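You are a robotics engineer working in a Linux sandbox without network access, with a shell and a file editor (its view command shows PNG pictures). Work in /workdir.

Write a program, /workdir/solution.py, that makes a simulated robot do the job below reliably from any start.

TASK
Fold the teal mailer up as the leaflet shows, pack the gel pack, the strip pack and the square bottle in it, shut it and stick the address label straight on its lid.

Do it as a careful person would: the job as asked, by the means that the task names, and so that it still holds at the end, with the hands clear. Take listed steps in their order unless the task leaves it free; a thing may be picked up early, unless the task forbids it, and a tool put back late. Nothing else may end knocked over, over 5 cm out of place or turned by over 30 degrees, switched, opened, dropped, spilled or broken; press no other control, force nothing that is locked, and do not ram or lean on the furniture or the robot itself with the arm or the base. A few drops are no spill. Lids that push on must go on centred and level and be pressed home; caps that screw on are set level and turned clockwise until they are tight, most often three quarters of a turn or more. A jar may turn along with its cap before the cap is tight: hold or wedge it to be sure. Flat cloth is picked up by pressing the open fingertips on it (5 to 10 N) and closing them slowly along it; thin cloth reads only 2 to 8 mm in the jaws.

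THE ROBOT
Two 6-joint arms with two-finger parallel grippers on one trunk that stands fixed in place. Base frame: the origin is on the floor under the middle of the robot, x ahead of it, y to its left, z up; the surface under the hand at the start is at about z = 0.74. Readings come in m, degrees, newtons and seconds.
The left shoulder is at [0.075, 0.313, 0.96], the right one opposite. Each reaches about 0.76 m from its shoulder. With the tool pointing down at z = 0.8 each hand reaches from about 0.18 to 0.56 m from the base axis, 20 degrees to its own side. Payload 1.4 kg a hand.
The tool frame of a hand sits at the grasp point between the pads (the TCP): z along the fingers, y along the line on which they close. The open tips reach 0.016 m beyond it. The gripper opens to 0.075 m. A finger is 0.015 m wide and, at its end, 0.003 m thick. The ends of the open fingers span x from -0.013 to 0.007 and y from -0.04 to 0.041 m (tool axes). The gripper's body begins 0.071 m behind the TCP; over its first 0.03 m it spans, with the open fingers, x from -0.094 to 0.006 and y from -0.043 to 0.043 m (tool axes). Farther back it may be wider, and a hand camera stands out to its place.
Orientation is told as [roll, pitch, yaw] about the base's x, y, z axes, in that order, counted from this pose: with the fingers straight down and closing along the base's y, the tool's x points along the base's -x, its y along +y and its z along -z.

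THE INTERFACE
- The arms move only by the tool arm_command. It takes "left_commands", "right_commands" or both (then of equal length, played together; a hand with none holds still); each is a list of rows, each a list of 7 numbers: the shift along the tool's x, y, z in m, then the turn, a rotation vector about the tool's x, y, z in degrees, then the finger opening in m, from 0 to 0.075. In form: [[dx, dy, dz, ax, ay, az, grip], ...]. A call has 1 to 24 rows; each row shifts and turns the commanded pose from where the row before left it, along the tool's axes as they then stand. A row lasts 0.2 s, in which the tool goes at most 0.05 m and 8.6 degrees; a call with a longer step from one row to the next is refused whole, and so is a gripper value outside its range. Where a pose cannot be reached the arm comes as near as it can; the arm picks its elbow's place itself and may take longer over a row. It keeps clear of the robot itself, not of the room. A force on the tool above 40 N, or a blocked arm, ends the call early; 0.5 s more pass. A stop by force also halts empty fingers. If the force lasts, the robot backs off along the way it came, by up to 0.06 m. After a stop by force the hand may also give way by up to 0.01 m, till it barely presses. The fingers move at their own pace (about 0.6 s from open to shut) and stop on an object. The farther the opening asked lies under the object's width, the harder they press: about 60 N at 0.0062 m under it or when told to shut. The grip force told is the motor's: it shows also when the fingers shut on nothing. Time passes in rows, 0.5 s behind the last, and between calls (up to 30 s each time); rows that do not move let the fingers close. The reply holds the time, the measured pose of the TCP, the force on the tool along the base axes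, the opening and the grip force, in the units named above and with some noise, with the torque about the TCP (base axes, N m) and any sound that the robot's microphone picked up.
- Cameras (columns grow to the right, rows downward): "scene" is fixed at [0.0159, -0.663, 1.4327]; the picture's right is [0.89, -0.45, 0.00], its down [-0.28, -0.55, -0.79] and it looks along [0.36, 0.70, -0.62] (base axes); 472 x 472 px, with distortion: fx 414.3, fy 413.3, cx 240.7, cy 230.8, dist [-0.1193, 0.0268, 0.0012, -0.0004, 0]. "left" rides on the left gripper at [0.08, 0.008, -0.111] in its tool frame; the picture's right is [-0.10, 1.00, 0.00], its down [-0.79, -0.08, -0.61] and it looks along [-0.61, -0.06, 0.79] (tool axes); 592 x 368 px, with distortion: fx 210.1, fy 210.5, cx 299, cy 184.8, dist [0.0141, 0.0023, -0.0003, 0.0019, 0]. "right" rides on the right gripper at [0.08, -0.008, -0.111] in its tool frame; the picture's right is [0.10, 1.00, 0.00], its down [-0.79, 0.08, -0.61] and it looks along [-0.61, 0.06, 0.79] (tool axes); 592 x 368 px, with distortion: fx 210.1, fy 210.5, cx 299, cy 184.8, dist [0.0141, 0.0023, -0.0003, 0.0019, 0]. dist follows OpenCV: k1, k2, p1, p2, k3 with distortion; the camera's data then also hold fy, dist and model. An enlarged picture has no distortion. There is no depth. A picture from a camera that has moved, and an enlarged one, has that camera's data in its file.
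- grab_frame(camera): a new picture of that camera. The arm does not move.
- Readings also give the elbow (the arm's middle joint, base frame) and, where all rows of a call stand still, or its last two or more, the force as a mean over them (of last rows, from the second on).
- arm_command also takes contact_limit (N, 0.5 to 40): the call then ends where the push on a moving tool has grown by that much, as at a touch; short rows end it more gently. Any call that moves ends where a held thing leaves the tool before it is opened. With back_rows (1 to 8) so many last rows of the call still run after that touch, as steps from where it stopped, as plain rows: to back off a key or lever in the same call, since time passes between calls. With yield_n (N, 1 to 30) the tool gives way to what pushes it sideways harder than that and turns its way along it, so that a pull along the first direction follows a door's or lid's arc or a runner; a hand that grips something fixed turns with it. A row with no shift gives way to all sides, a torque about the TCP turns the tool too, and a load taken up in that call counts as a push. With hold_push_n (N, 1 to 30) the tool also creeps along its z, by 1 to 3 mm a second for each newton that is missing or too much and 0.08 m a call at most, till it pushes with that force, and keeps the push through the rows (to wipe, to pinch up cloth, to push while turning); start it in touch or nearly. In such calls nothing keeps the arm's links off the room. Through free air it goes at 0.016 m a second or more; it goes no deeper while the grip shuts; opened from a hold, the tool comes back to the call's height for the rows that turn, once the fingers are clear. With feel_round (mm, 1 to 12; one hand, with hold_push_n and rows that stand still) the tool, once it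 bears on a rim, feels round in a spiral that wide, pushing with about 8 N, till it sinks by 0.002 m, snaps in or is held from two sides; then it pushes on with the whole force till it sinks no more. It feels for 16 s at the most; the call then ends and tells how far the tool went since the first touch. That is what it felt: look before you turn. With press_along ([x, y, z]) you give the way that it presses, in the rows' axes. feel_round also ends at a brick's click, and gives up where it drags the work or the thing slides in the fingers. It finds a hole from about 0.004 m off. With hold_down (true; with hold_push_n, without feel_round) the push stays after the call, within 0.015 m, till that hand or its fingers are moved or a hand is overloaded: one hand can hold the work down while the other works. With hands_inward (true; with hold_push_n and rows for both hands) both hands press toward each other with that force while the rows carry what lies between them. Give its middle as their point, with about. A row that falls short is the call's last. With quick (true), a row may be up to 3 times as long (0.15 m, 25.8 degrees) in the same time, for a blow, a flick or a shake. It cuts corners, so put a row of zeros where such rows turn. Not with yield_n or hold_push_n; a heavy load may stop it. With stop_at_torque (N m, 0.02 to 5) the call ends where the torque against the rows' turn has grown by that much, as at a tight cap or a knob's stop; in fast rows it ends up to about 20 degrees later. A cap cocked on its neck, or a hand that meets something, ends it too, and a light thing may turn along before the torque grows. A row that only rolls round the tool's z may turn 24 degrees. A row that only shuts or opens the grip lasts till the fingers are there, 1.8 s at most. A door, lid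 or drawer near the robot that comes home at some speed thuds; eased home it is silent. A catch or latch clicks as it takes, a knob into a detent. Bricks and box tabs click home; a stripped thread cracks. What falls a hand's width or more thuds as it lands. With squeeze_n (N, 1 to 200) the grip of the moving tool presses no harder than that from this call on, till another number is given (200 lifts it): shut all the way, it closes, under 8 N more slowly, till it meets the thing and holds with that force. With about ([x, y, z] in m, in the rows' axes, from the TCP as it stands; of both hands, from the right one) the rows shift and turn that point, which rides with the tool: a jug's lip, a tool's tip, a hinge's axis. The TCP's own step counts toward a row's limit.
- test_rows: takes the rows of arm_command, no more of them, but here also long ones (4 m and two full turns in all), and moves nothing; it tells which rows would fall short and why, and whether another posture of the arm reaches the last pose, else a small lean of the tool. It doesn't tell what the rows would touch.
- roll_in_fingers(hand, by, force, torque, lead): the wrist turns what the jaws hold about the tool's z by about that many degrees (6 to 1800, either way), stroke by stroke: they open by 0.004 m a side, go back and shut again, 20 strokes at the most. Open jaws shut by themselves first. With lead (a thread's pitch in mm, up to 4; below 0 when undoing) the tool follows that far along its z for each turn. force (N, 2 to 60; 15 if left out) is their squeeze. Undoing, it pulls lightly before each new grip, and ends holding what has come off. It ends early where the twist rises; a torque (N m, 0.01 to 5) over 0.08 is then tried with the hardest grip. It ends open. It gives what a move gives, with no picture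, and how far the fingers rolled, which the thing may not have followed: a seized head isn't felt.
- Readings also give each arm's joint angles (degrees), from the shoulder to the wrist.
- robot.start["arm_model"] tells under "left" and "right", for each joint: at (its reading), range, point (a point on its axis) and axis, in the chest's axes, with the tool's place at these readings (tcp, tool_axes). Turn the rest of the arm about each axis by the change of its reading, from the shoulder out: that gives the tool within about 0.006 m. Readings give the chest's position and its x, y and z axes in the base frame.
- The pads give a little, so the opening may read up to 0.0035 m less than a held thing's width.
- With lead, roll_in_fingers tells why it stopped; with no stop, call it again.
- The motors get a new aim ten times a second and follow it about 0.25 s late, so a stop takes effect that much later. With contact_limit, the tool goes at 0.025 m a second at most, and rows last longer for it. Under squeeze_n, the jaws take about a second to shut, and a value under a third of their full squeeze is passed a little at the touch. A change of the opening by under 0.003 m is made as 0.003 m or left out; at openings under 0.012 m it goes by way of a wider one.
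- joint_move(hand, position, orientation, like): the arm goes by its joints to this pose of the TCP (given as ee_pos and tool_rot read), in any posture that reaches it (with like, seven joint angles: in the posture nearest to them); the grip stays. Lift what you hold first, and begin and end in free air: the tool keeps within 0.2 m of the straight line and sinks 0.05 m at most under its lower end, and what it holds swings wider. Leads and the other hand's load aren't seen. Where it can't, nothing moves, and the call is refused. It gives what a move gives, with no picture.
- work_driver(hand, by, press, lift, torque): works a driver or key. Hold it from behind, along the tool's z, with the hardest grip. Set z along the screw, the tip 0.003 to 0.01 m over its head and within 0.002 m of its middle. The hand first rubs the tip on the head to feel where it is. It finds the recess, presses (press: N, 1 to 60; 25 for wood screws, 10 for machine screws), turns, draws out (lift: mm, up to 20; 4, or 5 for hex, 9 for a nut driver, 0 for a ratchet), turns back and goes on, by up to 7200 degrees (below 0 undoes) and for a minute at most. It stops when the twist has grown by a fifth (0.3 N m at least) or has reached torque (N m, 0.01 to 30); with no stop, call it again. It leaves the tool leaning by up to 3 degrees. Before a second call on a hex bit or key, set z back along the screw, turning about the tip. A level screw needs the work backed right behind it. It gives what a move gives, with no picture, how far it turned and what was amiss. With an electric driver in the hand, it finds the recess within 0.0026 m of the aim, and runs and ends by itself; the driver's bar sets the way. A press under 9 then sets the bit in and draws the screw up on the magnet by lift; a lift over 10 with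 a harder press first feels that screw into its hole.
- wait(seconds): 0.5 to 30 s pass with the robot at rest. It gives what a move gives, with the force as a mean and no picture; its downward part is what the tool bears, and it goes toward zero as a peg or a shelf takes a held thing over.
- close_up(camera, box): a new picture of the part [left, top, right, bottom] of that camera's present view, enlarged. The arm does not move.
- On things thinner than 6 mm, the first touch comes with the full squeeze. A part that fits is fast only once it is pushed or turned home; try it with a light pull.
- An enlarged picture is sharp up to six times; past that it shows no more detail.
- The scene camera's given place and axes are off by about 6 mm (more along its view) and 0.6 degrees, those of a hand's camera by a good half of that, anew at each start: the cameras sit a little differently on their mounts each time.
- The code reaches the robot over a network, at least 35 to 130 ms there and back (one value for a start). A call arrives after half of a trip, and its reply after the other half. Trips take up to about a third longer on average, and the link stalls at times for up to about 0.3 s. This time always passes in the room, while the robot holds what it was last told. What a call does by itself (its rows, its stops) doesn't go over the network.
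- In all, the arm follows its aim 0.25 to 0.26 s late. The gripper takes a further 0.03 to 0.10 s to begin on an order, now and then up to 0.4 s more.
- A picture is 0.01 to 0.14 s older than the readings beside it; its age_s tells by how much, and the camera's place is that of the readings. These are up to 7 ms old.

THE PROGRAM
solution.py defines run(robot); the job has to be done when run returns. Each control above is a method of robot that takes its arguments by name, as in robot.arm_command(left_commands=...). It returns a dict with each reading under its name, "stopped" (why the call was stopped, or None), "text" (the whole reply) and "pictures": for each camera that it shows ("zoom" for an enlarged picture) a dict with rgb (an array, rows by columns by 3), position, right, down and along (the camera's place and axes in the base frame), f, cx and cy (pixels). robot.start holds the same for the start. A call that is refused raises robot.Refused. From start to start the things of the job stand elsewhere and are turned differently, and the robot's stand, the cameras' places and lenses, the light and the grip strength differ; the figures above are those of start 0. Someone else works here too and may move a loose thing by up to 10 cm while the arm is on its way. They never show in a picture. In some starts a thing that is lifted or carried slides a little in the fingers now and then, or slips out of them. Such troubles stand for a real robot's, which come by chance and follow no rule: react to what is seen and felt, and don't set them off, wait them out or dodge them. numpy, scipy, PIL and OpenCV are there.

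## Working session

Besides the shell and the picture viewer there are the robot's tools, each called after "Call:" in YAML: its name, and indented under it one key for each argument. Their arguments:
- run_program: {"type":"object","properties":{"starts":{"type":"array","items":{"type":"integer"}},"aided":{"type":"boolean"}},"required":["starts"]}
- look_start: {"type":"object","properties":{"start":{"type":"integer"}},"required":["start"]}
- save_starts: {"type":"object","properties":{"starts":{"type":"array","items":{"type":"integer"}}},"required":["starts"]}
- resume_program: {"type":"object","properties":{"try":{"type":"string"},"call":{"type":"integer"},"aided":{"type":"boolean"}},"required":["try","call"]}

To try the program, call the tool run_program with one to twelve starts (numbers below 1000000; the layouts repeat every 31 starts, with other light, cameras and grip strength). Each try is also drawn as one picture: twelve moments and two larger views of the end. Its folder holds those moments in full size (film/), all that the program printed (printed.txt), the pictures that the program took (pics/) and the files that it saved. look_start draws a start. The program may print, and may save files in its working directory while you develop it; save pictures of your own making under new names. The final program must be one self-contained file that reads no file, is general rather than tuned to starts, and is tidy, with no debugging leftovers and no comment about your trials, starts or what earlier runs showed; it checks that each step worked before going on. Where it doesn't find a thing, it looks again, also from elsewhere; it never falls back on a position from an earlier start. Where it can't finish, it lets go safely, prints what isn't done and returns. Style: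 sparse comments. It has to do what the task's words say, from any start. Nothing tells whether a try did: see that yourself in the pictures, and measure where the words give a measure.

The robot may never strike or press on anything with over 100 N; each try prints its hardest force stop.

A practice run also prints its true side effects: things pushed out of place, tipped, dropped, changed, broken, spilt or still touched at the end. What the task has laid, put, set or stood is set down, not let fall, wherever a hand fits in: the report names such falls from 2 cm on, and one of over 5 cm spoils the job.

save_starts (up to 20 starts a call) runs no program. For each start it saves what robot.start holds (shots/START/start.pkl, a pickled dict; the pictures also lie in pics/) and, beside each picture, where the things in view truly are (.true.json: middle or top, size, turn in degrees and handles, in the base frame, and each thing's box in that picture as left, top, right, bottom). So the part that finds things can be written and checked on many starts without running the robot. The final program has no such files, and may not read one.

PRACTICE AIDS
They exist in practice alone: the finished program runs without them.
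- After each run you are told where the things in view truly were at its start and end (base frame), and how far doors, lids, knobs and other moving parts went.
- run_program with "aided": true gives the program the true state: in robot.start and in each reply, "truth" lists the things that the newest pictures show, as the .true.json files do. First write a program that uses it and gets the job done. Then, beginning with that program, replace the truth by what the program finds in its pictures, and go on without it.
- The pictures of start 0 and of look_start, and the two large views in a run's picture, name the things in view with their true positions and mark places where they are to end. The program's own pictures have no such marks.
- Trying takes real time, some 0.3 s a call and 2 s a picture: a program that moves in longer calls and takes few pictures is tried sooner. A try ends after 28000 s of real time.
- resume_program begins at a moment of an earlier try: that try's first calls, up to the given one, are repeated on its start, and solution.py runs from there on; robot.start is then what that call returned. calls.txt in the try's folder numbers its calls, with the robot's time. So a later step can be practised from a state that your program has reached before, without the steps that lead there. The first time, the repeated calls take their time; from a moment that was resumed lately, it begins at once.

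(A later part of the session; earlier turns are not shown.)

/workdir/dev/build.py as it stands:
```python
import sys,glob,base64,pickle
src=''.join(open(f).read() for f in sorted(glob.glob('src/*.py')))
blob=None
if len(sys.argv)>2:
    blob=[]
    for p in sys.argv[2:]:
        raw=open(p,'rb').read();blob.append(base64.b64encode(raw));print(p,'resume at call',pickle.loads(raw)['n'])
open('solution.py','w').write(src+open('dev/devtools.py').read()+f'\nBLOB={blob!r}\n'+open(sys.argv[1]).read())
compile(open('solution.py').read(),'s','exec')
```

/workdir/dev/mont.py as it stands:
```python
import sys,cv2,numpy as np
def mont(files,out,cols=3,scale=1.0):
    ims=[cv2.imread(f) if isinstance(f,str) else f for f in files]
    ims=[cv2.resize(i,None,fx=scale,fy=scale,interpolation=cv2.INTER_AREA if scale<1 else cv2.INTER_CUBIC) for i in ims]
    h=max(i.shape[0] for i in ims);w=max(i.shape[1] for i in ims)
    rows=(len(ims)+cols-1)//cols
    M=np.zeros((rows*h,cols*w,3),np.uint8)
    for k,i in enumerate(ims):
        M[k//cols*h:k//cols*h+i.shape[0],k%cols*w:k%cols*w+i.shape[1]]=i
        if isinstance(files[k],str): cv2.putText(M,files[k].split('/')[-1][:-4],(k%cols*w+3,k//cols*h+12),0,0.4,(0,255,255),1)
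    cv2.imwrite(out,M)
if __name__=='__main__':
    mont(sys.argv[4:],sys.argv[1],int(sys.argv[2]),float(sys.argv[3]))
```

```bash
cd /workdir && python3 dev/build.py exp/e70.py runs/120_start55/state_make_sure_shut.pkl runs/120_start50/state_wings.pkl runs/120_start53/state_wings.pkl runs/120_start52/state_fold_back.pkl; cat src/j_label.py; ls runs/123_start52 | head -50
```

```text
runs/120_start55/state_make_sure_shut.pkl resume at call 543
runs/120_start50/state_wings.pkl resume at call 520
runs/120_start53/state_wings.pkl resume at call 491
runs/120_start52/state_fold_back.pkl resume at call 162


# ---------------------------------------------------------------- the label
# Its frame: y runs from the edge that stands off the feeder to the top of the text.

LABEL_PLACE = flat(20, 0, 0, 58.5)
LABEL_CORNERS = np.array([(46, -46, 0), (46, 46, 0), (-46, 46, 0), (-46, -46, 0)], float)
DIAGONAL, ACROSS = unit((-1, 1, 0)), unit((1, 1, 0))
SHUT_BOX = np.vstack([block((-99.8, 99.8), (-55.5, 55.5), (0,)), block((-99.8, 99.8), (-52.5, 55.5), (59.5,))])


def along_outline(corners, count=14):
    return np.vstack([np.linspace(a, b, count + 2)[1:-1] for a, b in zip(corners, np.roll(corners, -1, 0))])


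def filled(mask):
    """The largest part of a mask, without its holes."""
    out = np.zeros(mask.shape, 'u1')
    contours = cv2.findContours(mask.astype('u1'), cv2.RETR_EXTERNAL, cv2.CHAIN_APPROX_NONE)[0]
    return cv2.drawContours(out, sorted(contours, key=cv2.contourArea)[-1:], -1, 1, -1)


def label_pixels(shot, expected):
    """The bright patch at and round the place where the label is expected."""
    core, near = (np.zeros(shot.light.shape, 'u1') for _ in range(2))
    for mask, scale in ((core, 0.7), (near, 1.7)):
        corners = apply(expected, LABEL_CORNERS * scale)
        cv2.fillConvexPoly(mask, np.clip(shot.project(corners), -2000, 2000).astype('i4'), 1)
    white = shot.kinds['white'] & (shot.masked < 0.5)
    if (white & (core > 0)).sum() < 0.1 * core.sum() + 1:
        return core * 0
    bright = cv2.blur(shot.light, (3, 3)) > 0.8 * np.percentile(shot.light[white & (core > 0)], 70)
    patch = shot.kinds['white'] & morph(morph(bright, cv2.MORPH_OPEN, 2), cv2.MORPH_CLOSE, 17) & (near > 0)
    count, parts = cv2.connectedComponents(morph(patch, cv2.MORPH_OPEN, 13).astype('u1'))
    return filled(parts == 1 + np.bincount(parts[core > 0], minlength=count + 1)[1:].argmax())


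def fit_outline(views, outline, spread, least_shown=0.5):
    """Values that lay an outline on the masks' borders in the views (shot, mask, hidden), and the share that agrees."""
    fields = [cv2.blur(cv2.distanceTransform(1 - mask, cv2.DIST_L2, 5) - cv2.distanceTransform(mask, cv2.DIST_L2, 5), (3, 3))
              for _, mask, _ in views]

    def misses(u):
        points = outline(u * spread)
        return np.concatenate([sample(field, shot.project(points)) * apply(inv(shot.T), points)[:, 2] / shot.picture['f']
                               for (shot, _, _), field in zip(views, fields)])

    u = np.zeros(len(spread))
    for reach in (16, 12, 8, 6, 4, 3, 2, 1.5, 1.5):
        shown = np.concatenate([shot.within(uv) & (sample(hidden, uv) < 0.5)
                                for shot, _, hidden in views for uv in [shot.project(outline(u * spread))]])
        r, J = misses(u), slopes(misses, u)
        w = shown / (1 + (r / reach) ** 2) ** 2 / reach ** 2
        u = u - np.linalg.solve(np.eye(len(u)) + J.T @ (J * w[:, None]), u + J.T @ (w * r))
    return u * spread, (abs(misses(u))[shown] < 2).sum() / max(shown.sum(), least_shown * len(shown))


def drooping(points, along, across):
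    """Points of the label where it hangs from its first corner."""
    return points - Z * (along * (points @ DIAGONAL / 130 + 0.5) ** 2 + across * (points @ ACROSS / 65) ** 2)[:, None]


class Corner:
    """A pinch on the right corner of the label's free edge."""
    AT, SLOPE = vec(33, -31, 0), 27

    def __init__(self, flip, slant, bend):
        self.bend = bend
        self.ahead = vec(-sin(slant), cos(slant), 0)
        self.local = pose(self.AT, np.c_[np.cross(flip * Z, self.ahead), flip * Z, self.ahead])

    def lifting(self, label, bend, shift, twist=0, pull=0, grip=0):
        """The corner bent up, twisted in its own plane, and moved along and off the label."""
        T = label @ pose((0, *shift)) @ about(self.AT + Y * 16, X * -bend) @ about(self.AT, Z * -twist) @ self.local
        return Aim(T, grip, Z * pull, touch=(LABEL,))

    def reaching(self, label, back):
        """The open fingers level with the label's free edge."""
        aim = self.lifting(label, self.bend, (-16 * (1 - cos(self.bend)), -16 * sin(self.bend) + 3), grip=28)
        aim.T = shifted(aim.T, label[:3, :3] @ self.ahead * -back)
        return aim

    def prising(self, label, twist, pull):
        """The twist makes the glue let go from the side edge on, under a pull too light to tip the feeder."""
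        return [self.lifting(label, 55, shift, twist * turned, pull * pulled) for shift, turned, pulled in (
            ((0, 0), 0.4, 0.75), ((2, 4), 1, 1), ((6, 14), 1, 0.5), ((10, 25), 0.7, 0), ((18, 38), 0.3, 0))]

    def leaving(self, label):
        return [self.lifting(label, bend, shift) for bend, shift in ((55, (25, 50)), (48, (30, 85)), (40, (25, 120)))]

    def over(self, lid, height):
        """The held label's pose, with the pinch this high over its place and the drooping top edge level."""
        return shifted(lid, Z * height) @ about(self.AT, X * -self.SLOPE) @ about(self.AT, Y * 5)


class Labeller(Packer):
    # Over the lid: the left fingertips' x, y and height, and the hand's yaw and lean.
    VIEWS = (20, 0, 170, 90, 22), (-90, 10, 150, 70, 25)
    LAID = 9

    def on_lid(self, x, y, z, yaw, lean, toward=0, press=0):
        return Aim(self.sight.place @ hand((x, y, z), yaw, lean, toward), 0, -Z * press, touch=NAMES)

    def box_in(self, shot):
        """Where the shut mailer stands by one picture, and the share of its outline that agrees."""
        place = self.sight.place
        rim = along_outline(SHUT_BOX[cv2.convexHull(shot.project(apply(place, SHUT_BOX)).astype('f4'), returnPoints=False)[:, 0]])
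        hidden = np.maximum(shot.masked, morph(shot.label, cv2.MORPH_DILATE, 9))
        mask = filled(morph(shot.card + shot.label > 0, cv2.MORPH_CLOSE, 13))
        values, share = fit_outline([(shot, mask, hidden)], lambda v: apply(place @ flat(*v), rim), vec(8, 8, 4, 1.5), 0.25)
        return place @ flat(*values), share

    def watch(self, label):
        """Two pictures of the shut mailer from above; each camera's pose is put right by the mailer's outline."""
        def viewing(*values):
            return [{self.left: self.on_lid(*values)}]

        shots, places = [], []
        for view in self.VIEWS:
            self.travel(self.left, self.plan_scenes(viewing, view, (20, 15, 20, 20, 15))[0][self.left], rest=2)
            shot = self.sight.zoom('left', apply(self.sight.place, np.vstack([SHUT_BOX, SHUT_BOX * (0.8, 1, 2)])), 14)
            self.finder.sort_pixels(shot)
            keep_shots(self, 'watch', [shot])
            shot.label = label_pixels(shot, self.sight.place @ LABEL_PLACE if label is None else label)
            place, share = self.box_in(shot)
            log('box', share, (inv(self.sight.place) @ place)[:3, 3], bearing((inv(self.sight.place) @ place)[:, 0]))
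            if share < 0.4:
                return None
            shots.append(shot)
            places.append(place)
        self.sight.expect_place(blend(*places, 0.5), 2)
        for shot, place in zip(shots, places):
            shot.T = self.sight.place @ inv(place) @ shot.T
        return shots

    def watch_box(self, label=None):
        for _ in range(3):
            shots = self.watch(label)
            if shots:
                return shots
            self.sight.expect_place(self.covering([self.sight.shoot('left'), self.sight.shoot('scene')]), 6)
        raise Failure('the mailer does not look shut')

    def lid_angle(self, shots):
        """The fold of the lid at which its print looks alike from both sides."""
        def likeness(angle):
            points = apply(self.lid_frame(angle), block(np.arange(-92, -25, 0.7), np.arange(135, 210, 0.7), (-HALF,)))
            return np.corrcoef([sample(shot.light, shot.project(points)) for shot in shots])[0, 1]

        return max(range(60, 100), key=likeness)

    def press_lid(self, x, most):
        """Presses on the lid near its front edge, rocking a little, till it is down."""
        arm = self.right

        def pressing(yaw, lean, toward):
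            return [{arm: self.on_lid(x, -34, z, yaw, lean, toward, press)} for z, press in ((115, 0), (85, 0), (59.5, 5))]

        above, near, down = (scene[arm] for scene in self.plan_scenes(pressing, (90, 12, 180), (60, 12, 60)))
        self.travel(arm, above, near)
        self.go(arm, down, speed=30, rest=2)
        for press in np.linspace(7, most, 3):
            if arm.at[2, 3] > TABLE + 62:
                self.go(arm, *[Aim(shifted(down.T, self.way(d)), 0, -Z * press * share) for d, share in (
                    (X * 9, 0.5), (X * -9, 1), (Y * 9, 0.5), (Y * -6, 1), (Y * 0, 1))], speed=40, rest=3)
                snap(self, 'repress', ('left',), arm=arm)
        self.go(arm, down, rest=10)
        self.go(arm, near, above, speed=60)
        self.park(arm)

    def make_sure_shut(self):
        for x, most in ((0, 12), (-45, 15), (45, 18), (0, 22), (None, None)):
            angle = self.lid_angle(self.watch_box())
            log('lid', angle, ang('lid'))
            if angle > 90:
                return
            if x is None or angle < 68:
                raise Failure('the lid does not go down')
            self.park(self.left)
            self.press_lid(x, most)

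    def label_in(self, shots, expected, spread):
        """The label's frame and corners as the pictures show them, or None."""
        def frame(v):
            return turned @ about(Corner.AT, v[3:6]) @ pose(v[:3])

        rim, views = along_outline(LABEL_CORNERS), [(shot, shot.label, shot.masked) for shot in shots]
        for angle in (0, -15, 15, -30, 30):
            turned = expected @ about(Corner.AT, Z * angle)
            values, share = fit_outline(views, lambda v: apply(frame(v), drooping(rim, *v[6:])), spread)
            log('label', angle, share, values)
            if share > 0.55:
                return frame(values), apply(frame(values), drooping(LABEL_CORNERS, *values[6:]))

    def spot_label(self):
        arm = self.right
        for _ in range(3):
            old = self.places[LABEL]
            ahead = bearing(old[:3, 3] - (60, -300, 0))
            self.travel(arm, Aim(in_reach(arm, hand(old[:3, 3] + Z * 70, ahead, 8)), 75), rest=2)
            shots = [self.glance(arm)]
            keep_shots(self, 'feeder', shots)
            if not self.find(LABEL, shots, old):
                self.seek(arm, LABEL)
            elif np.linalg.norm((self.places[LABEL] - old)[:3, 3]) < 30:
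                return self.places[LABEL]
        raise Failure('the label is not to be seen')

    def nudged(self, angle):
        return self.sight.place @ about(X * -140, Z * angle)

    def nudge(self, angle):
        """The open fingers push the shut mailer by its front edge, away from the robot and round to the left."""
        arm = self.left
        aims = [Aim(self.nudged(a) @ hand((15, y, z), 90), 75) for a, y, z in (
            (0, -90, 90), (0, -90, 44), *((a, -71, 44) for a in np.linspace(0, angle, 5)), (angle, -88, 44), (angle, -95, 95))]
        self.travel(arm, aims[0])
        self.go(arm, *aims[1:], speed=35)
        self.sight.expect_place(self.nudged(angle), 8)
        self.watch_box()
        log('nudged', angle, err(self))
        self.park(arm)

    def pull_label(self, corner, label):
        arm = self.right
        self.travel(arm, corner.reaching(label, 45), rest=2)
        self.go(arm, corner.reaching(label, 0), speed=60, rest=2)
        snap(self, 'reached', ('right',), arm=arm)
        for twist, pull in ((15, 4), (20, 6), (20, 9)):
            self.go(arm, corner.lifting(label, corner.bend, (0, -3)), speed=40, rest=3)
            self.go(arm, *corner.prising(label, twist, pull), speed=25, spin=20, rest=2)
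            log('prised', twist, arm.force, arm.lag, SPY.truth.get('label feeder'))
            if arm.force[2] < 6.5:
                self.go(arm, *corner.leaving(label), speed=35, rest=2)
                snap(self, 'peeled', ('right',), arm=arm)
                return
        self.go(arm, corner.lifting(label, corner.bend, (0, -3)), speed=40)
        self.let_go(arm, 28)
        raise Failure('the label does not come off its feeder')

    def peel_label(self):
        arm, label = self.right, self.spot_label()

        def labelling(flip, slant, bend, angle=0):
            corner = Corner(flip, slant, bend)
            laid = corner.over(self.nudged(abs(angle)) @ LABEL_PLACE, self.LAID) @ corner.local
            return [{arm: aim} for aim in (corner.reaching(label, 45), corner.reaching(label, 0), corner.prising(label, 15, 4)[1],
                                           corner.leaving(label)[-1], Aim(shifted(laid, Z * 80), 0), Aim(laid, 0, touch=NAMES),
                                           Aim(backed(laid, 35), 12, touch=NAMES))]

        for _ in range(2):
            angle = abs(self.plan(labelling, (5, 32, 1), (32, 12, 27), SIGNS[1], strict=False)[-1])
            if angle > 3:
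                self.nudge(min(angle + 4, 27))
                label = self.spot_label()
        corner = Corner(*self.plan(labelling, (5, 32), (32, 12), SIGNS[1]))
        self.pull_label(corner, label)
        hover = corner.over(self.sight.place @ LABEL_PLACE, 75) @ corner.local
        self.go(arm, *joint_line(arm, arm.goal, shifted(hover, Z * 45)), hover, speed=100, rest=2)
        return corner

    def lay_label(self, corner):
        """Brings the label's top edge over its place, sets it down there and lowers the rest; False if none is held."""
        arm = self.right
        for left in range(5, -1, -1):
            held = arm.at @ inv(corner.local)
            seen = self.label_in(self.watch_box(held @ about(Corner.AT, ACROSS * -12)), held, vec(8, 8, 5, 10, 10, 10, 15, 8))
            if seen is None:
                return False
            (frame, corners), lid = seen, self.sight.place @ LABEL_PLACE
            edge, pivot = corners[1:3].mean(0), apply(lid, Y * 46)
            level = self.way(Y) * np.degrees(unit(corners[1] - corners[2])[2])
            # Lying flat, the label will be turned as its frame is twisted about the upright.
            *_, z, w = Rotation.from_matrix(lid[:3, :3].T @ turn(level) @ frame[:3, :3]).as_quat()
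            twist = level + Z * (1.8 - wrap(2 * bearing((w, z))))
            start, pinch = pose(pivot - edge) @ about(edge, twist) @ arm.at, apply(inv(frame), arm.at[:3, 3])
            log('hover', apply(inv(lid), corners).ravel(), self.sight.place[:3, :3].T @ twist, pinch, label_truth(self))
            if not left or np.linalg.norm((pivot - edge)[:2]) < 2.5 and np.linalg.norm(twist) < 1.5 and edge[2] < pivot[2] + 18:
                break
            self.go(arm, shifted(start, Z * 11), speed=40, rest=2)
        save(self, 'hover')
        self.go(arm, shifted(start, Z * 6), start, speed=15, rest=1)
        snap(self, 'touch', ('left',), arm=arm); log(label_truth(self))
        ends = [(x, np.hypot(46 - y, z), bearing((46 - y, z)))
                for x, y, z in (apply(inv(lid), start[:3, 3]), (pinch[0] - 0.7, pinch[1] + 1, self.LAID))]
        self.go(arm, *[pose(apply(lid, (x, 46 - r * cos(a), r * sin(a))), start) for x, r, a in np.linspace(*ends, 7)],
                speed=20, rest=2)
        snap(self, 'laid', ('left',), arm=arm); log(label_truth(self))
        return True

    def release_label(self):
        arm, helper = self.right, self.left

        def pinning(yaw, lean, toward):
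            return [{helper: self.on_lid(10, 8, z, yaw, lean, toward, press)} for z, press in ((95, 0), (66, 0), (58.5, 7))]

        above, near, pinned = (scene[helper] for scene in self.plan_scenes(pinning, (60, 22, 20), (50, 15, 50)))
        self.travel(helper, above, near)
        self.go(helper, pinned.T, pinned, speed=25, rest=1)
        self.go(arm, Aim(shifted(arm.goal, Z * 4), 12), rest=3)
        snap(self, 'open', ('left',), arm=arm)
        self.go(arm, backed(arm.goal, 35), speed=40)
        snap(self, 'out', ('left',), arm=arm); log(label_truth(self))
        self.go(arm, shifted(arm.goal, Z * 50))
        self.go(helper, pinned.T, above, speed=60)

    def smooth_label(self):
        """One hand holds the mailer down while the other strokes the label, from its middle outward."""
        arm, holder = self.right, self.left

        def stroking(lean, yaw, own_lean, toward):
            held = self.on_lid(-68, 0, 58.5, yaw, own_lean, toward, 11)
            return [{holder: held, arm: self.on_lid(x, y, 58.5, 90, lean, 180, 4)} for x, y in ((-20, 0), (60, 38), (60, -38))]

        lean, *stance = self.plan(stroking, (15, 70, 28, 0), (12, 40, 12, 40))
        held = stroking(lean, *stance)[0][holder]
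        self.travel(holder, Aim(shifted(held.T, Z * 35), 0), shifted(held.T, Z * 8))
        self.go(holder, held.T, held, speed=30)
        middle = self.on_lid(20, 0, 58.5, 90, lean, 180).T
        self.travel(arm, Aim(shifted(middle, Z * 35), 0))
        for s in (1, -1):
            self.go(arm, shifted(middle, Z * 8), middle, speed=50)
            lanes = [(20 + 40 * x * (-1) ** k, s * 12.5 * k) for k in range(4) for x in (1, -1)]
            self.go(arm, *[self.on_lid(x, y, 58.5, 90, lean, 180, 4) for x, y in [(20, 0)] + lanes], speed=50)
            snap(self, 'wiped', ('left',), arm=arm); log(label_truth(self))
            self.go(arm, arm.goal, shifted(arm.goal, Z * 25), speed=60)
        self.go(holder, held.T, shifted(held.T, Z * 35), speed=60)
        self.park(arm)

    def stick_label(self):
        for _ in range(3):
            if self.lay_label(self.peel_label()):
                break
            self.park(self.right)
        else:
            raise Failure('the label does not come off its feeder')
        self.release_label()
        self.smooth_label()
        shots = self.watch_box()
        self.park(self.left)
        place = self.sight.place @ LABEL_PLACE
        seen = self.label_in(shots, place, vec(6, 6, 1, 1, 1, 5, 1, 1))
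        if seen is None:
            raise Failure('the label is not to be seen on the lid')
        offset, skew = np.linalg.norm((inv(place) @ seen[0])[:2, 3]), bearing((inv(place) @ seen[0])[:, 0])
        log('done', (inv(place) @ seen[0])[:3, 3], skew, self.lid_angle(shots), label_truth(self))
        if abs(skew) > 4 or offset > 8:
            raise Failure(f'the label sits {offset:.0f} mm and {abs(skew):.0f} degrees off its place')


# ---------------------------------------------------------------- the job

class Job(Labeller):
    def stand_down(self):
        """Sets down what is carried, opens both hands and draws them back."""
        if self.carried:
            with suppress(Failure, self.robot.Refused):
                self.put_back(*self.carried)
        for arm in (self.left, self.right):
            with suppress(Failure, self.robot.Refused):
                self.go(arm, Aim(arm.at), Aim(arm.at, min(75, max(36, arm.width + 10))), rest=2, squeeze_n=200)
        for arm in (self.left, self.right):
            with suppress(Failure, self.robot.Refused):
                self.go(arm, in_reach(arm, backed(arm.goal, 70)), speed=80)
                self.park(arm)

    def work(self):
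        steps = [('find the things', self.survey), ('make room', self.make_room), ('fold the front wall', self.fold_front),
                 ('fold the back wall', self.fold_back), ('fold the side walls', self.fold_sides), ('pack', self.fill),
                 ('fold the lid in', self.close), ('see that it is shut', self.make_sure_shut),
                 ('stick the label straight', self.stick_label)]
        for k, (_, step) in enumerate(steps):
            try:
                step()
                save(self, step.__name__)
            except (Failure, self.robot.Refused) as trouble:
                log(traceback.format_exc())
                print(f'Stopped: {trouble}. Not done: {", ".join(name for name, _ in steps[k:])}.')
                return self.stand_down()
        print('The mailer is folded, packed, shut and labelled.')


def run(robot):
    Job(robot).work()
calls.txt
film
film.png
log.txt
pics
printed.txt
s026_f.jpg
s028_f.jpg
s030_f.jpg
s032_f.jpg
s034_f.jpg
s036_f.jpg
s038_f.jpg
shots_017_ear.pkl
shots_041_ear.pkl
solution.py
```

View /workdir/pics/m.png

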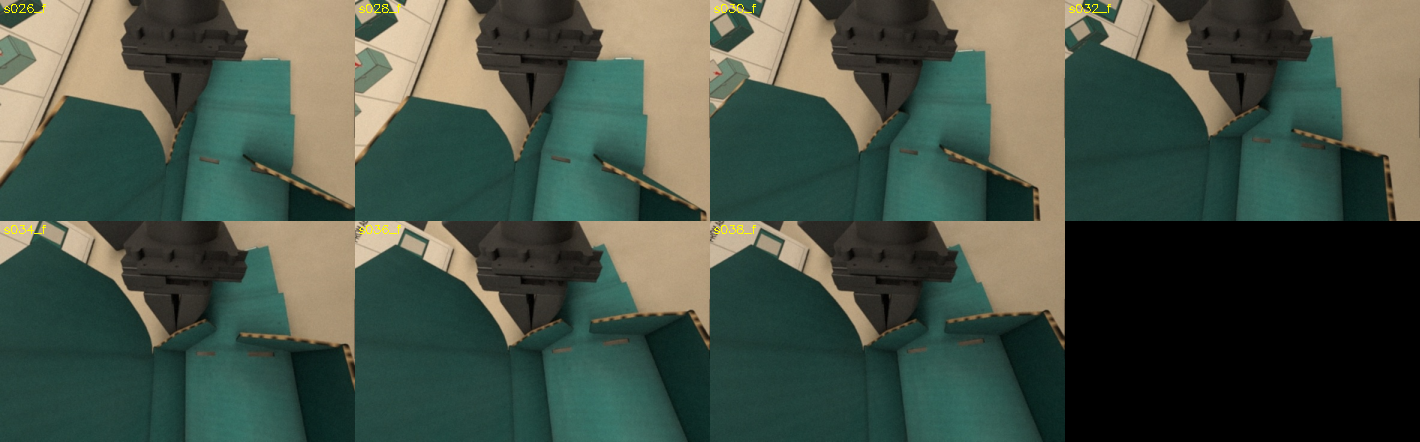

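```bash
cd /workdir && cut -c1-330 runs/123_start52/log.txt | tail -32; rm -f pics/m.png; ls runs/124_start55/*.jpg; python3 dev/mont.py pics/m.png 6 0.5 $(ls runs/124_start55/s*.jpg | head -18)
```

```text
[1] plan tucking [355.   8. -72.] [19. 14. 69. 12.  5. 50.] 0.0 
[6] look 0.54 [0. 0.] err [11.   4.8 -0. ] -1.7 back=78(-1) feL=-22(-9) front=86(-1)
[6] kink 1.63 1.89 78
[6] plan sweeping [ 28.   0. 160.   0. 150.] [20. 32. 72. 30. 13. 50.] 0.0 
[13] follow 150 -1.13 0.5 r at [ 68.8 -34.7  18.8] goal [ 67.3 -31.9  22. ] F [-1.2  0.3 -0.9] w 0.0
[14] follow 150 -1.51 0.5 r at [ 68.3 -34.7  19.3] goal [ 67.3 -31.9  22. ] F [-1.1  0.2 -0.2] w 0.0
[17] ear 1 -1 77
[20] look 0.63 [0. 0.] err [10.6  5.5  0. ] -1.1 back=77(-1) feL=-22(-10) front=89(-4) feR=77(+8)
[20] kink 3.91 4.11 77
[23] look 0.6 [0. 0.] err [10.4  4.6  0. ] -1.9 back=78(-2) feL=-22(-10) front=89(-4) feR=77(+8)
[23] kink 1.02 1.62 78
[23] plan sweeping [ 33.   5. 162.  -4. 140.] [ 12.  22. 157.   9.   5.  50.] 0.09 
[26] f [0.335, 0.018, 0.743] -74.0 t1 wL=4 beR=7 beL=-1 lid=2 feR=77 back=78 | r at [130.4  65.5  18.7] goal [131.7  71.4  22. ] F [ 1.1 -0.4  1.5] w 0.0
[28] f [0.329, 0.02, 0.744] -76.0 t1 wL=6 beR=13 beL=-1 lid=2 feR=77 back=78 | r at [130.2  49.7  22.2] goal [130.6  49.4  22. ] F [ 0.6 -0.3  0. ] w 0.0
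[30] f [0.327, 0.02, 0.744] -77.0 t1 wL=7 beR=32 beL=-1 feR=77 lid=2 back=78 | r at [120.8  35.   24. ] goal [119.1  31.   22. ] F [-1.9  0.2 -2.1] w 0.0
[32] f [0.326, 0.02, 0.744] -78.0 t2 beR=52 wL=8 beL=-1 feR=77 lid=3 back=78 | r at [106.   28.7  21. ] goal [98.8 22.4 22. ] F [-4.1  0.8 -2.2] w 0.0
[34] f [0.326, 0.021, 0.744] -78.0 t1 wL=8 beR=61 beL=-1 feR=77 lid=3 back=78 | r at [97.4 39.7 19.8] goal [80.1 25.3 22. ] F [-6.5  0.7 -0.9] w 0.0
[36] f [0.334, 0.019, 0.742] -73.0 t1 wL=4 beR=71 beL=-1 feR=77 lid=3 back=78 | r at [96.7 55.5 18.2] goal [67.3 34.6 22. ] F [-9.5  2.8 -1.5] w 0.0
[36] follow 150 4.12 5.0 r at [96.7 55.5 18.2] goal [67.3 34.6 22. ] F [-9.5  2.8 -1.5] w 0.0
[38] f [0.334, 0.019, 0.742] -73.0 t1 wL=4 beR=71 beL=-1 feR=77 lid=3 back=77 | r at [96.6 55.7 18.4] goal [67.3 34.6 22. ] F [-9.1  2.  -1. ] w 0.0
[38] follow 150 3.9 5.0 r at [96.6 55.7 18.4] goal [67.3 34.6 22. ] F [-9.1  2.  -1. ] w 0.0
[41] ear 1 1 40
[41] real 124.38 cpu 3.21
runs/124_start55/s027_shut.jpg
runs/124_start55/s028_shut.jpg
runs/124_start55/s030_p0.jpg
runs/124_start55/s031_p0.jpg
runs/124_start55/s033_p1.jpg
runs/124_start55/s034_p1.jpg
runs/124_start55/s036_p2.jpg
runs/124_start55/s037_p2.jpg
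runs/124_start55/s039_p3.jpg
runs/124_start55/s040_p3.jpg
runs/124_start55/s042_p4.jpg
runs/124_start55/s043_p4.jpg
runs/124_start55/s045_p5.jpg
runs/124_start55/s046_p5.jpg
runs/124_start55/s048_p6.jpg
runs/124_start55/s049_p6.jpg
runs/124_start55/s051_p7.jpg
runs/124_start55/s052_p7.jpg
```

View /workdir/pics/m.png

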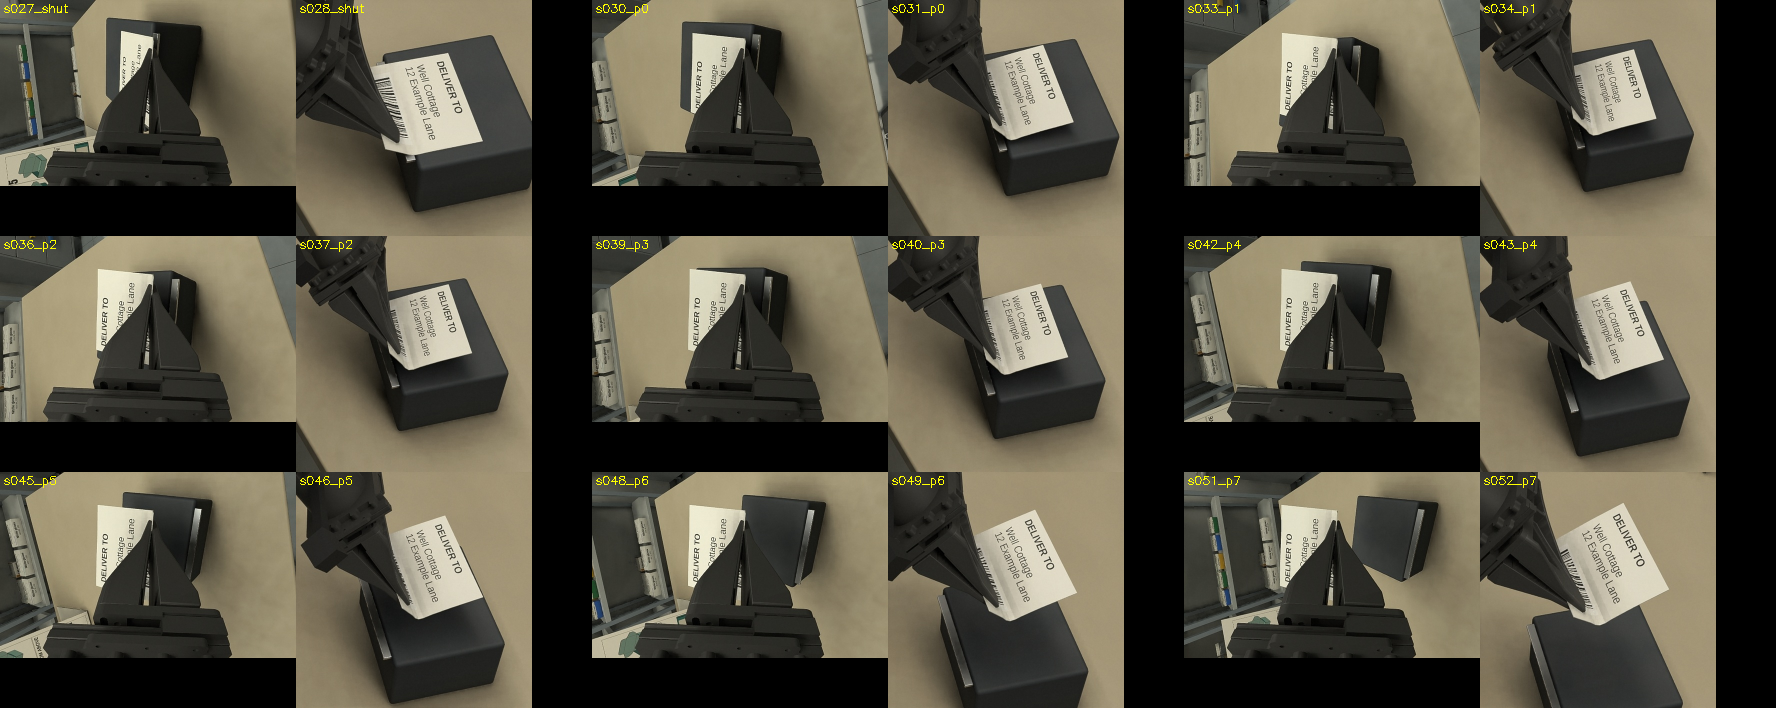

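```bash
cd /workdir && cut -c1-250 runs/124_start55/log.txt | tail -24; cat dev/var.sh; cat src/b_arm.py
```

```text
[20] box 0.64 [ 1.2 -3.  -1.2] -0.81
[20] nudged 12.08 err [10.1  2.5  0. ] -0.7 tL=93(-3) wL=103(-13) oL=90(+0) iL=87(+3) feL=90(+0) lid=92(-2) back=91(-1) flap=88(+2) front=90(+1) tR=90(-1) iR=89(+1) oR=90(+1) feR=90(+0) wR=103(-13)
[23] find address label 0.99 at [ 360.2 -397.7   75. ] off [-9.8 -8.7] -1.4
[23] plan labelling [ -1. -23.  37.] [ 6. 51. 39. 18. 50. 50.] 0.0 
[23] corner 37.1 [0.4 0.9 0. ] -1.0
[28] P shut [ 32.7 -27.4   8.2] F [ 2.3  4.2 -3. ] [0.373, -0.389, 0.824] 0 [0.814, 0.834]
[31] P p0 [ 32.5 -22.   15. ] F [0.6 0.3 1.9] [0.381, -0.392, 0.83] 13 [0.812, 0.848]
[34] P p1 [ 35.2 -16.7  30.1] F [-0.4 -0.3  0.7] [0.385, -0.401, 0.838] 19 [0.814, 0.861]
[37] P p2 [ 34.2 -14.3  33.5] F [ 0.6 -0.6 -0.9] [0.387, -0.399, 0.84] 19 [0.815, 0.864]
[40] P p3 [ 33.9 -15.2  37.1] F [ 1.   1.  -1.6] [0.386, -0.396, 0.846] 15 [0.825, 0.868]
[43] P p4 [34.  -4.8 51.8] F [-0.4 -0.4 -0. ] [0.393, -0.397, 0.864] 15 [0.847, 0.882]
[46] P p5 [34.5 -0.3 60.7] F [-0.8 -1.2  0.9] [0.396, -0.396, 0.877] 15 [0.86, 0.894]
[49] P p6 [33.2  3.2 96. ] F [-0.6 -0.7  1. ] [0.398, -0.398, 0.91] 22 [0.892, 0.928]
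[52] P p7 [ 32.   -2.8 130.1] F [0.1 0.4 0.6] [0.39, -0.395, 0.947] 30 [0.924, 0.971]
[54] plan viewing [ 25.   1. 172.  97.  16.] [ 20. 208. 260.  50.  50.  20.] 0.0 
[56] box 0.81 [ 0.3 -2.9 -0.7] 0.46
[56] plan viewing [-90.  10. 150.  70.  25.] [ 43. 183. 191.  50.  50.  25.] 0.0 
[58] box 0.55 [ 1.3 -2.9 -0.7] -0.54
[58] label 0 0.41 [ 2.4 -4.9  1.1  4.5 -1.1  3.4  7.  -2.8]
[58] label -15 0.22 [ 1.6 -4.7  2.   1.8  0.6  2.2  9.7 -1.2]
[58] label 15 0.39 [ 4.5 -7.1 -0.3  6.9  0.  -7.2  5.6 -2.3]
[58] label -30 0.31 [-2.6 -5.  -1.1  3.2 -2.5  7.5  1.1  0.8]
[58] label 30 0.23 [ 2.6 -5.8  6.   4.2  2.4 -0.1 -4.9  0.6]
[58] real 117.37 cpu 11.73
#!/bin/bash
# var.sh exp state "V dict": shows the last run's P lines, then builds the next variant
cd /workdir; d=$(ls -d runs/* | sort | tail -1); echo $d; grep " P \|Error\|Failure\|!" $d/log.txt | sed -E 's/ +/ /g' | cut -c1-180
[ -n "$3" ] && { (echo "V = $3"; cat $1) > /tmp/var.py; python3 dev/build.py /tmp/var.py $2; echo "NEXT $3"; }
# ---------------------------------------------------------------- arms

WRIST = vec(-44.0, 0, -166.3)
TIP = vec(0, 0, 16.0)
UPPER, FORE, FORE_RISE, DROP = 264.0, np.hypot(245, 60), bearing((245, 60)), 74.0
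LOW = vec(-140, -88, 20, -88, -88, -118)
HIGH = vec(140, 118, 175, 88, 88, 118)
STIFFNESS = vec(80, 80, 80, 10, 11, 10) * np.radians(1000)
FRICTION = vec(0.24, 0.54, 0.45, 0.31, 0.37, 0.33)
SIDE = {'left': 1, 'right': -1}


def forward(side, q):
    """Pose of the fingertips for joint angles q."""
    pitch, rise = q[1] + q[2] + q[3] - 180, 90 + FORE_RISE - q[1] - q[2]
    r = 20 + UPPER * sin(q[1]) + FORE * cos(rise) - DROP * sin(pitch)
    z = 960 + UPPER * cos(q[1]) + FORE * sin(rise) - DROP * cos(pitch)
    R = turn(Z * q[0]) @ turn(Y * pitch) @ turn(X * q[4]) @ turn(Z * q[5]) @ DOWN
    return pose(vec(60 + r * cos(q[0]), 300 * side + r * sin(q[0]), z) + R @ (TIP - WRIST), R)


def inverse(side, T):
    """Joint angles for a fingertip pose, and the room left to the nearest limit."""
    w = apply(T, WRIST - TIP) - (60, 300 * side, 960)
    swing = bearing(w)
    R = turn(-Z * swing) @ T[:3, :3] @ DOWN
    pitch = bearing((R[2, 2], R[0, 2]))
    lean = -np.degrees(np.arcsin(np.clip(R[1, 2], -1, 1)))
    r, z = np.hypot(w[0], w[1]) - 20 + DROP * sin(pitch), w[2] + DROP * cos(pitch)
    d = np.hypot(r, z)
    up = bearing((r, z)) + np.degrees(np.arccos(min(1, (UPPER ** 2 + d * d - FORE ** 2) / (2 * UPPER * d))))
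    rise = bearing((r - UPPER * cos(up), z - UPPER * sin(up)))
    q = vec(swing, 90 - up, FORE_RISE + up - rise, pitch + 90 - FORE_RISE + rise, lean, bearing((R[1, 1], R[1, 0])))
    return q, min((q - LOW).min(), (HIGH - q).min()) + min(0, UPPER + FORE - d)


def levers(side, q):
    """The torque on each joint for a unit push of the fingertips along x, y and z."""
    return np.array([forward(side, q + d)[:3, 3] - forward(side, q)[:3, 3] for d in np.eye(6) / 100]) * np.degrees(100)


def axes(side, q):
    return np.array([rotvec(forward(side, q + d) @ inv(forward(side, q))) for d in np.eye(6) / 100]) * 100


def bent(side, T, push):
    """The pose to command so that the fingertips push like this at T."""
    q = inverse(side, T)[0]
    return forward(side, q + levers(side, q) @ push / STIFFNESS)


class Aim:
    """A waypoint: the fingertips' pose, opening and push, the folds that have changed by then, and what may be touched."""

    def __init__(self, T, grip=None, push=(0, 0, 0), folds=None, touch=(), twist=(0, 0, 0)):
        self.T, self.grip, self.folds, self.touch, self.holds_on = T, grip, folds or {}, touch, False
        self.push, self.twist = np.array(push, float), np.array(twist, float)


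class Arm:
    """One arm. Its poses are those of the point between the fingertips."""

    def __init__(self, name, reading):
        self.name, self.side = name, SIDE[name]
        self.bias, self.slack, self.strayed = np.zeros(6), np.zeros(6), False
        self.note(reading)
        self.grip = min(75.0, self.width)
        self.restart(self.read)

    def note(self, reading):
        R = Rotation.from_euler('xyz', reading[self.name + '_tool_rot'], degrees=True).as_matrix() @ DOWN
        self.read = pose(np.array(reading[self.name + '_ee_pos']) * 1000, R) @ pose(TIP)
        self.width = reading[self.name + '_grip_width'] * 1000

    def restart(self, T):
        self.sent, self.wanted, self.push, self.twist = T, T, np.zeros(3), np.zeros(3)

    def to_true(self, T, bias=None):
        q = inverse(self.side, T)[0]
        return forward(self.side, q + (self.bias if bias is None else bias)) @ inv(forward(self.side, q)) @ T

    def to_read(self, T):
        return self.to_true(T, -self.bias)

    def room(self, T):
        return inverse(self.side, self.to_read(T))[1]

    @property
    def at(self):
        return self.to_true(self.read)

    @property
    def goal(self):
        return self.to_true(self.wanted)

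    @property
    def lag(self):
        return np.linalg.norm((self.wanted - self.read)[:3, 3])

    @property
    def force(self):
        """The push of the fingertips, from how far the soft joints have given."""
        q = inverse(self.side, self.read)[0]
        given = inverse(self.side, self.sent)[0] - q
        A = levers(self.side, q) / (STIFFNESS * FRICTION)[:, None]
        return np.linalg.lstsq(A, given / FRICTION, rcond=None)[0]

    def stiffness(self, along):
        return 1 / (np.square(levers(self.side, inverse(self.side, self.read)[0]) @ along) / STIFFNESS).sum() / np.radians(1)

    def push_for(self, shift):
        """How much more push it takes to make up for this shift of the fingertips."""
        J = levers(self.side, inverse(self.side, self.read)[0])
        return np.linalg.solve(J.T @ (J / STIFFNESS[:, None]) * np.radians(1), shift)

    def commands(self, stations):
        """Poses to command so that the joints, with their give and friction, pass through these stations."""
        last, out = inverse(self.side, self.read)[0], []
        for T, grip, (push, twist) in stations:
            q, room = inverse(self.side, T)
            if room < -12:
                raise Failure(f'the {self.name} arm cannot reach far enough')
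            self.slack, last = np.clip(self.slack + (q - last) / 0.25, -1, 1), q
            give = levers(self.side, q) @ push / STIFFNESS if push.any() else 0
            give = give + (axes(self.side, q) @ twist / STIFFNESS if twist.any() else 0)
            out.append((forward(self.side, np.clip(q + FRICTION * self.slack + give, LOW, HIGH)), grip))
        return out


def row(A, B, grip):
    step = pose(TIP) @ inv(A) @ B @ pose(-TIP)
    return [*map(float, step[:3, 3] / 1000), *map(float, rotvec(step)), float(np.clip(grip, 0, 75)) / 1000]


def rows_needed(A, B, speed, spin):
    step = row(A, B, 0)
    return max(np.linalg.norm(step[:3]) * 5000 / speed, np.linalg.norm(step[3:6]) * 5 / spin)


class Body:
    """Sends fingertip paths of one or both arms to the robot."""

    def __init__(self, robot):
        self.robot = robot
        self.left, self.right = Arm('left', robot.start), Arm('right', robot.start)
        self.clicks = 0

    def note(self, reply):
        for arm in (self.left, self.right):
            arm.note(reply)
            if reply['stopped']:
                arm.restart(arm.read)
                arm.strayed = True
        return self.hear(reply)

    def hear(self, reply):
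        self.clicks += str(reply.get('heard')).count('click')
        return reply

    def move(self, paths, speed=150, spin=32, rest=0, again=2, **options):
        """Plays lists of poses or aims (arm -> list) in step. Where card springs out of the fingers, it goes on."""
        stations = {arm: [(arm.wanted, arm.grip, np.array([arm.push, arm.twist]))] for arm in paths}
        count, leg_of_station, leg_of_row = max(map(len, paths.values())), [], []
        for k in range(count):
            legs, n = {}, 1
            for arm, path in paths.items():
                A, g, f = stations[arm][-1]
                aim = path[min(k, len(path) - 1)]
                aim = aim if isinstance(aim, Aim) else Aim(aim)
                B = arm.to_read(aim.T)
                n = max(n, rows_needed(A, B, speed, spin), np.linalg.norm(aim.push - f[0]) / 3)
                legs[arm] = A, B, g, g if aim.grip is None else aim.grip, f, np.array([aim.push, aim.twist])
            n = int(np.ceil(n - 1e-6))
            leg_of_station += [k] * n
            for arm, (A, B, g, h, f, e) in legs.items():
                stations[arm] += [(blend(A, B, t), g + (h - g) * t, f + (e - f) * t) for t in np.arange(1, n + 1) / n]
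        tracks = {arm: [(arm.sent, arm.grip)] + arm.commands(s[1:] + s[-1:] * rest) for arm, s in stations.items()}
        rows, due = {arm: [] for arm in paths}, {arm: [] for arm in paths}
        for i, k in enumerate(leg_of_station + [count - 1] * rest):
            n = int(max(rows_needed(t[i][0], t[i + 1][0], 240, 42) for t in tracks.values())) + 1
            leg_of_row += [k] * n
            for arm, t in tracks.items():
                steps = [blend(t[i][0], t[i + 1][0], j / n) for j in range(n + 1)]
                rows[arm] += [row(A, B, t[i + 1][1]) for A, B in zip(steps, steps[1:])]
                due[arm] += [stations[arm][:i + 2][-1][0]] * n
        for arm in paths:
            arm.sent, (arm.wanted, arm.grip, (arm.push, arm.twist)) = tracks[arm][-1][0], stations[arm][-1]
        holders = {other: [Aim(other.goal, other.grip, other.push)] for other in (self.left, self.right)
                   if other not in paths and other.push.any()}
        for i in range(0, len(leg_of_row), 24):
            part = {arm.name + '_commands': r[i:i + 24] for arm, r in rows.items()}
            reply = self.note(self.robot.arm_command(**part, **options))
            if reply['stopped']:
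                if holders:
                    self.move(holders, again=0)
                slipped = re.findall(r'row (\d+).*left the tool', reply['stopped'])
                if slipped and again:
                    done = min(i + int(slipped[0]), len(leg_of_row)) - 1
                    for arm in paths:
                        arm.grip = rows[arm][done][6] * 1000
                    remaining = {arm: path[min(leg_of_row[done], len(path) - 1):] for arm, path in paths.items()}
                    return self.move(remaining, speed, spin, rest, again - 1, **options)
                break
            for arm in paths:
                short = arm.name + ' hand out of reach' in reply['text']
                arm.strayed |= short
                if short and np.linalg.norm((due[arm][:i + 24][-1] - arm.read)[:3, 3]) > 30:
                    arm.restart(arm.read)
                    raise Failure(f'the {arm.name} hand cannot reach far enough')
        return reply

    def jump(self, arm, T):
        """A move by the joints, which also renews the commanded pose."""
        goal = arm.to_read(T)
        angles = Rotation.from_matrix(goal[:3, :3] @ DOWN).as_euler('xyz', degrees=True)
        try:
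            reply = self.robot.joint_move(hand=arm.name, position=(apply(goal, -TIP) / 1000).tolist(),
                                          orientation=angles.tolist())
        except self.robot.Refused:
            return False
        arm.restart(goal)
        arm.strayed = False
        return not self.note(reply)['stopped']
```

Call:
resume_program:
  try: "120_start50"
  call: 520
  aided: true

```text
start 50: the program ran to its end; ended at 909 s after 72 calls; force stops 0; side effects: none; picture: runs/125_start50/film.png
truly, at the start (base frame, m): teal mailer middle [0.42, -0.015, 0.741], turned -103.0 degrees; gel pack middle [0.636, 0.212, 0.748], turned -163.0 degrees; teal mailer inside top [0.424, -0.016, 0.743], turned -103.0 degrees; strip pack middle [0.453, 0.272, 0.748], turned -94.0 degrees; square bottle middle [0.378, 0.226, 0.755], turned -90.0 degrees; address label middle [0.64, -0.417, 0.815], turned -112.0 degrees; teal mailer left front ear middle [0.368, 0.119, 0.741], turned to -0.0 degrees (shut 90.0, open 0.0); teal mailer right front ear middle [0.314, -0.112, 0.741], turned to -0.0 degrees (shut 90.0, open 0.0); teal mailer left inner wall middle [0.464, 0.171, 0.741], turned to 0.0 degrees (shut 90.0, open 0.0); teal mailer left wall top middle [0.457, 0.14, 0.741], turned to 0.0 degrees (shut 90.0, open 0.0); teal mailer right outer wall middle [0.391, -0.14, 0.741], turned to -0.0 degrees (shut 90.0, open 0.0); teal mailer left outer wall middle [0.449, 0.109, 0.741], turned to -0.0 degrees (shut 90.0, open 0.0); teal mailer right wall top middle [0.384, -0.171, 0.741], turned to 0.0 degrees (shut 90.0, open 0.0); teal mailer right inner wall middle [0.376, -0.202, 0.741], turned to 0.0 degrees (shut 90.0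, open 0.0); teal mailer front wall middle [0.34, 0.003, 0.741], turned to 0.0 degrees (shut 90.0, open 0.0); teal mailer right back ear middle [0.473, -0.15, 0.741], turned to 0.0 degrees (shut 90.0, open 0.0)
truly, at the end (base frame, m): teal mailer middle [0.361, -0.008, 0.741], turned -104.0 degrees; address label middle [0.64, -0.417, 0.815], turned -112.0 degrees; teal mailer left wall top middle [0.384, 0.084, 0.799], turned to 91.5 degrees (shut 90.0, open 0.0); teal mailer left lid wing middle [0.381, 0.071, 0.777], turned to 103.2 degrees (shut 90.0, open 0.0); teal mailer left outer wall middle [0.384, 0.087, 0.771], turned to 89.5 degrees (shut 90.0, open 0.0); teal mailer left inner wall middle [0.383, 0.08, 0.771], turned to 87.8 degrees (shut 90.0, open 0.0); teal mailer left front ear middle [0.354, 0.091, 0.769], turned to 89.5 degrees (shut 90.0, open 0.0); teal mailer lid middle [0.361, -0.008, 0.797], turned to 91.5 degrees (shut 90.0, open 0.0); teal mailer back wall middle [0.413, -0.021, 0.771], turned to 91.0 degrees (shut 90.0, open 0.0); teal mailer tuck flap middle [0.311, 0.004, 0.769], turned to 88.0 degrees (shut 90.0, open 0.0); teal mailer front wall middle [0.308, 0.005, 0.77], turned to 89.3 degrees (shut 90.0, open 0.0); teal mailer right wall top middle [0.338, -0.101, 0.799], turned to 91.7 degrees (shut 90.0, open 0.0); teal mailer right lid wing middle [0.342, -0.088, 0.776], turned to 103.2 degrees (shut 90.0, open 0.0); teal mailer right inner wall middle [0.339, -0.097, 0.771], turned to 87.6 degrees (shut 90.0, open 0.0); teal mailer right outer wall middle [0.337, -0.104, 0.771], turned to 89.5 degrees (shut 90.0, open 0.0); teal mailer right front ear middle [0.308, -0.093, 0.769], turned to 89.5 degrees (shut 90.0, open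 0.0)
truly, parts that move: teal mailer left front ear turns from 90 (shut) to 0 (open) degrees: -0 at the start, -50 to 136 on the way, 89.5 at the end; teal mailer right front ear turns from 90 (shut) to 0 (open) degrees: -0 at the start, -50 to 140.3 on the way, 89.5 at the end; teal mailer left inner wall turns from 90 (shut) to 0 (open) degrees: 0 at the start, 0 to 108.4 on the way, 87.8 at the end; teal mailer left wall top turns from 90 (shut) to 0 (open) degrees: 0 at the start, 0 to 99.4 on the way, 91.5 at the end; teal mailer right outer wall turns from 90 (shut) to 0 (open) degrees: -0 at the start, -0.5 to 90.5 on the way, 89.5 at the end; teal mailer left outer wall turns from 90 (shut) to 0 (open) degrees: -0 at the start, -0 to 90.5 on the way, 89.5 at the end; teal mailer right wall top turns from 90 (shut) to 0 (open) degrees: 0 at the start, 0 to 98.3 on the way, 91.7 at the end; teal mailer right inner wall turns from 90 (shut) to 0 (open) degrees: 0 at the start, 0 to 110.5 on the way, 87.6 at the end
```

Call:
resume_program:
  try: "120_start53"
  call: 491
  aided: true

```text
start 53: the program ran to its end; ended at 855 s after 73 calls; force stops 0; side effects: none; picture: runs/126_start53/film.png
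truly, at the start (base frame, m): teal mailer middle [0.406, -0.006, 0.741], turned -63.0 degrees; gel pack middle [0.612, 0.219, 0.748], turned 176.0 degrees; teal mailer inside top [0.41, -0.004, 0.743], turned -63.0 degrees; strip pack middle [0.462, 0.296, 0.748], turned 81.0 degrees; square bottle middle [0.6, 0.128, 0.758], turned -22.0 degrees; address label middle [0.552, -0.405, 0.815], turned -105.0 degrees; teal mailer front wall middle [0.333, -0.044, 0.741], turned to 0.0 degrees (shut 90.0, open 0.0); teal mailer right front ear middle [0.388, -0.149, 0.741], turned to -0.0 degrees (shut 90.0, open 0.0); teal mailer right outer wall middle [0.464, -0.119, 0.741], turned to -0.0 degrees (shut 90.0, open 0.0); manifold lid middle [0.343, 0.724, 0.765], turned -90.0 degrees; teal mailer left front ear middle [0.279, 0.062, 0.741], turned to -0.0 degrees (shut 90.0, open 0.0); teal mailer right wall top middle [0.479, -0.148, 0.741], turned to 0.0 degrees (shut 90.0, open 0.0); teal mailer right inner wall middle [0.494, -0.176, 0.741], turned to 0.0 degrees (shut 90.0, open 0.0); teal mailer left outer wall middle [0.348, 0.108, 0.741], turned to -0.0 degrees (shut 90.0, open 0.0); teal mailer back wall middle [0.48, 0.032, 0.741], turned to -0.0 degrees (shut 90.0, open 0.0); teal mailer right back ear middle [0.533, -0.074, 0.741], turned to 0.0 degrees (shut 90.0, open 0.0)
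truly, at the end (base frame, m): teal mailer middle [0.375, -0.014, 0.741], turned -94.0 degrees; address label middle [0.552, -0.405, 0.815], turned -105.0 degrees; teal mailer left wall top middle [0.381, 0.081, 0.8], turned to 90.4 degrees (shut 90.0, open 0.0); teal mailer left lid wing middle [0.381, 0.068, 0.777], turned to 103.3 degrees (shut 90.0, open 0.0); teal mailer left outer wall middle [0.382, 0.085, 0.771], turned to 89.5 degrees (shut 90.0, open 0.0); teal mailer left inner wall middle [0.381, 0.077, 0.771], turned to 88.9 degrees (shut 90.0, open 0.0); teal mailer left front ear middle [0.351, 0.083, 0.769], turned to 89.5 degrees (shut 90.0, open 0.0); teal mailer lid middle [0.375, -0.014, 0.797], turned to 91.4 degrees (shut 90.0, open 0.0); teal mailer back wall middle [0.428, -0.017, 0.771], turned to 91.2 degrees (shut 90.0, open 0.0); teal mailer tuck flap middle [0.323, -0.01, 0.769], turned to 88.2 degrees (shut 90.0, open 0.0); teal mailer front wall middle [0.32, -0.01, 0.77], turned to 89.3 degrees (shut 90.0, open 0.0); teal mailer right wall top middle [0.368, -0.109, 0.8], turned to 82.9 degrees (shut 90.0, open 0.0); teal mailer right inner wall middle [0.368, -0.105, 0.772], turned to 96.3 degrees (shut 90.0, open 0.0); teal mailer right outer wall middle [0.368, -0.112, 0.771], turned to 89.6 degrees (shut 90.0, open 0.0); teal mailer right front ear middle [0.337, -0.106, 0.769], turned to 89.5 degrees (shut 90.0, open 0.0); label feeder middle [0.588, -0.414, 0.777], turned -105.0 degrees
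truly, parts that move: teal mailer front wall turns from 90 (shut) to 0 (open) degrees: 0 at the start, 0 to 154.2 on the way, 89.3 at the end; teal mailer right front ear turns from 90 (shut) to 0 (open) degrees: -0 at the start, -51.1 to 138.7 on the way, 89.5 at the end; teal mailer right outer wall turns from 90 (shut) to 0 (open) degrees: -0 at the start, -0.2 to 90.5 on the way, 89.6 at the end; teal mailer left front ear turns from 90 (shut) to 0 (open) degrees: -0 at the start, -51.1 to 155.5 on the way, 89.5 at the end; teal mailer right wall top turns from 90 (shut) to 0 (open) degrees: 0 at the start, 0 to 99.1 on the way, 82.9 at the end; teal mailer right inner wall turns from 90 (shut) to 0 (open) degrees: 0 at the start, 0 to 103.9 on the way, 96.3 at the end; teal mailer left outer wall turns from 90 (shut) to 0 (open) degrees: -0 at the start, -0 to 90.5 on the way, 89.5 at the end; teal mailer back wall turns from 90 (shut) to 0 (open) degrees: -0 at the start, -1.4 to 134.4 on the way, 91.2 at the end
```

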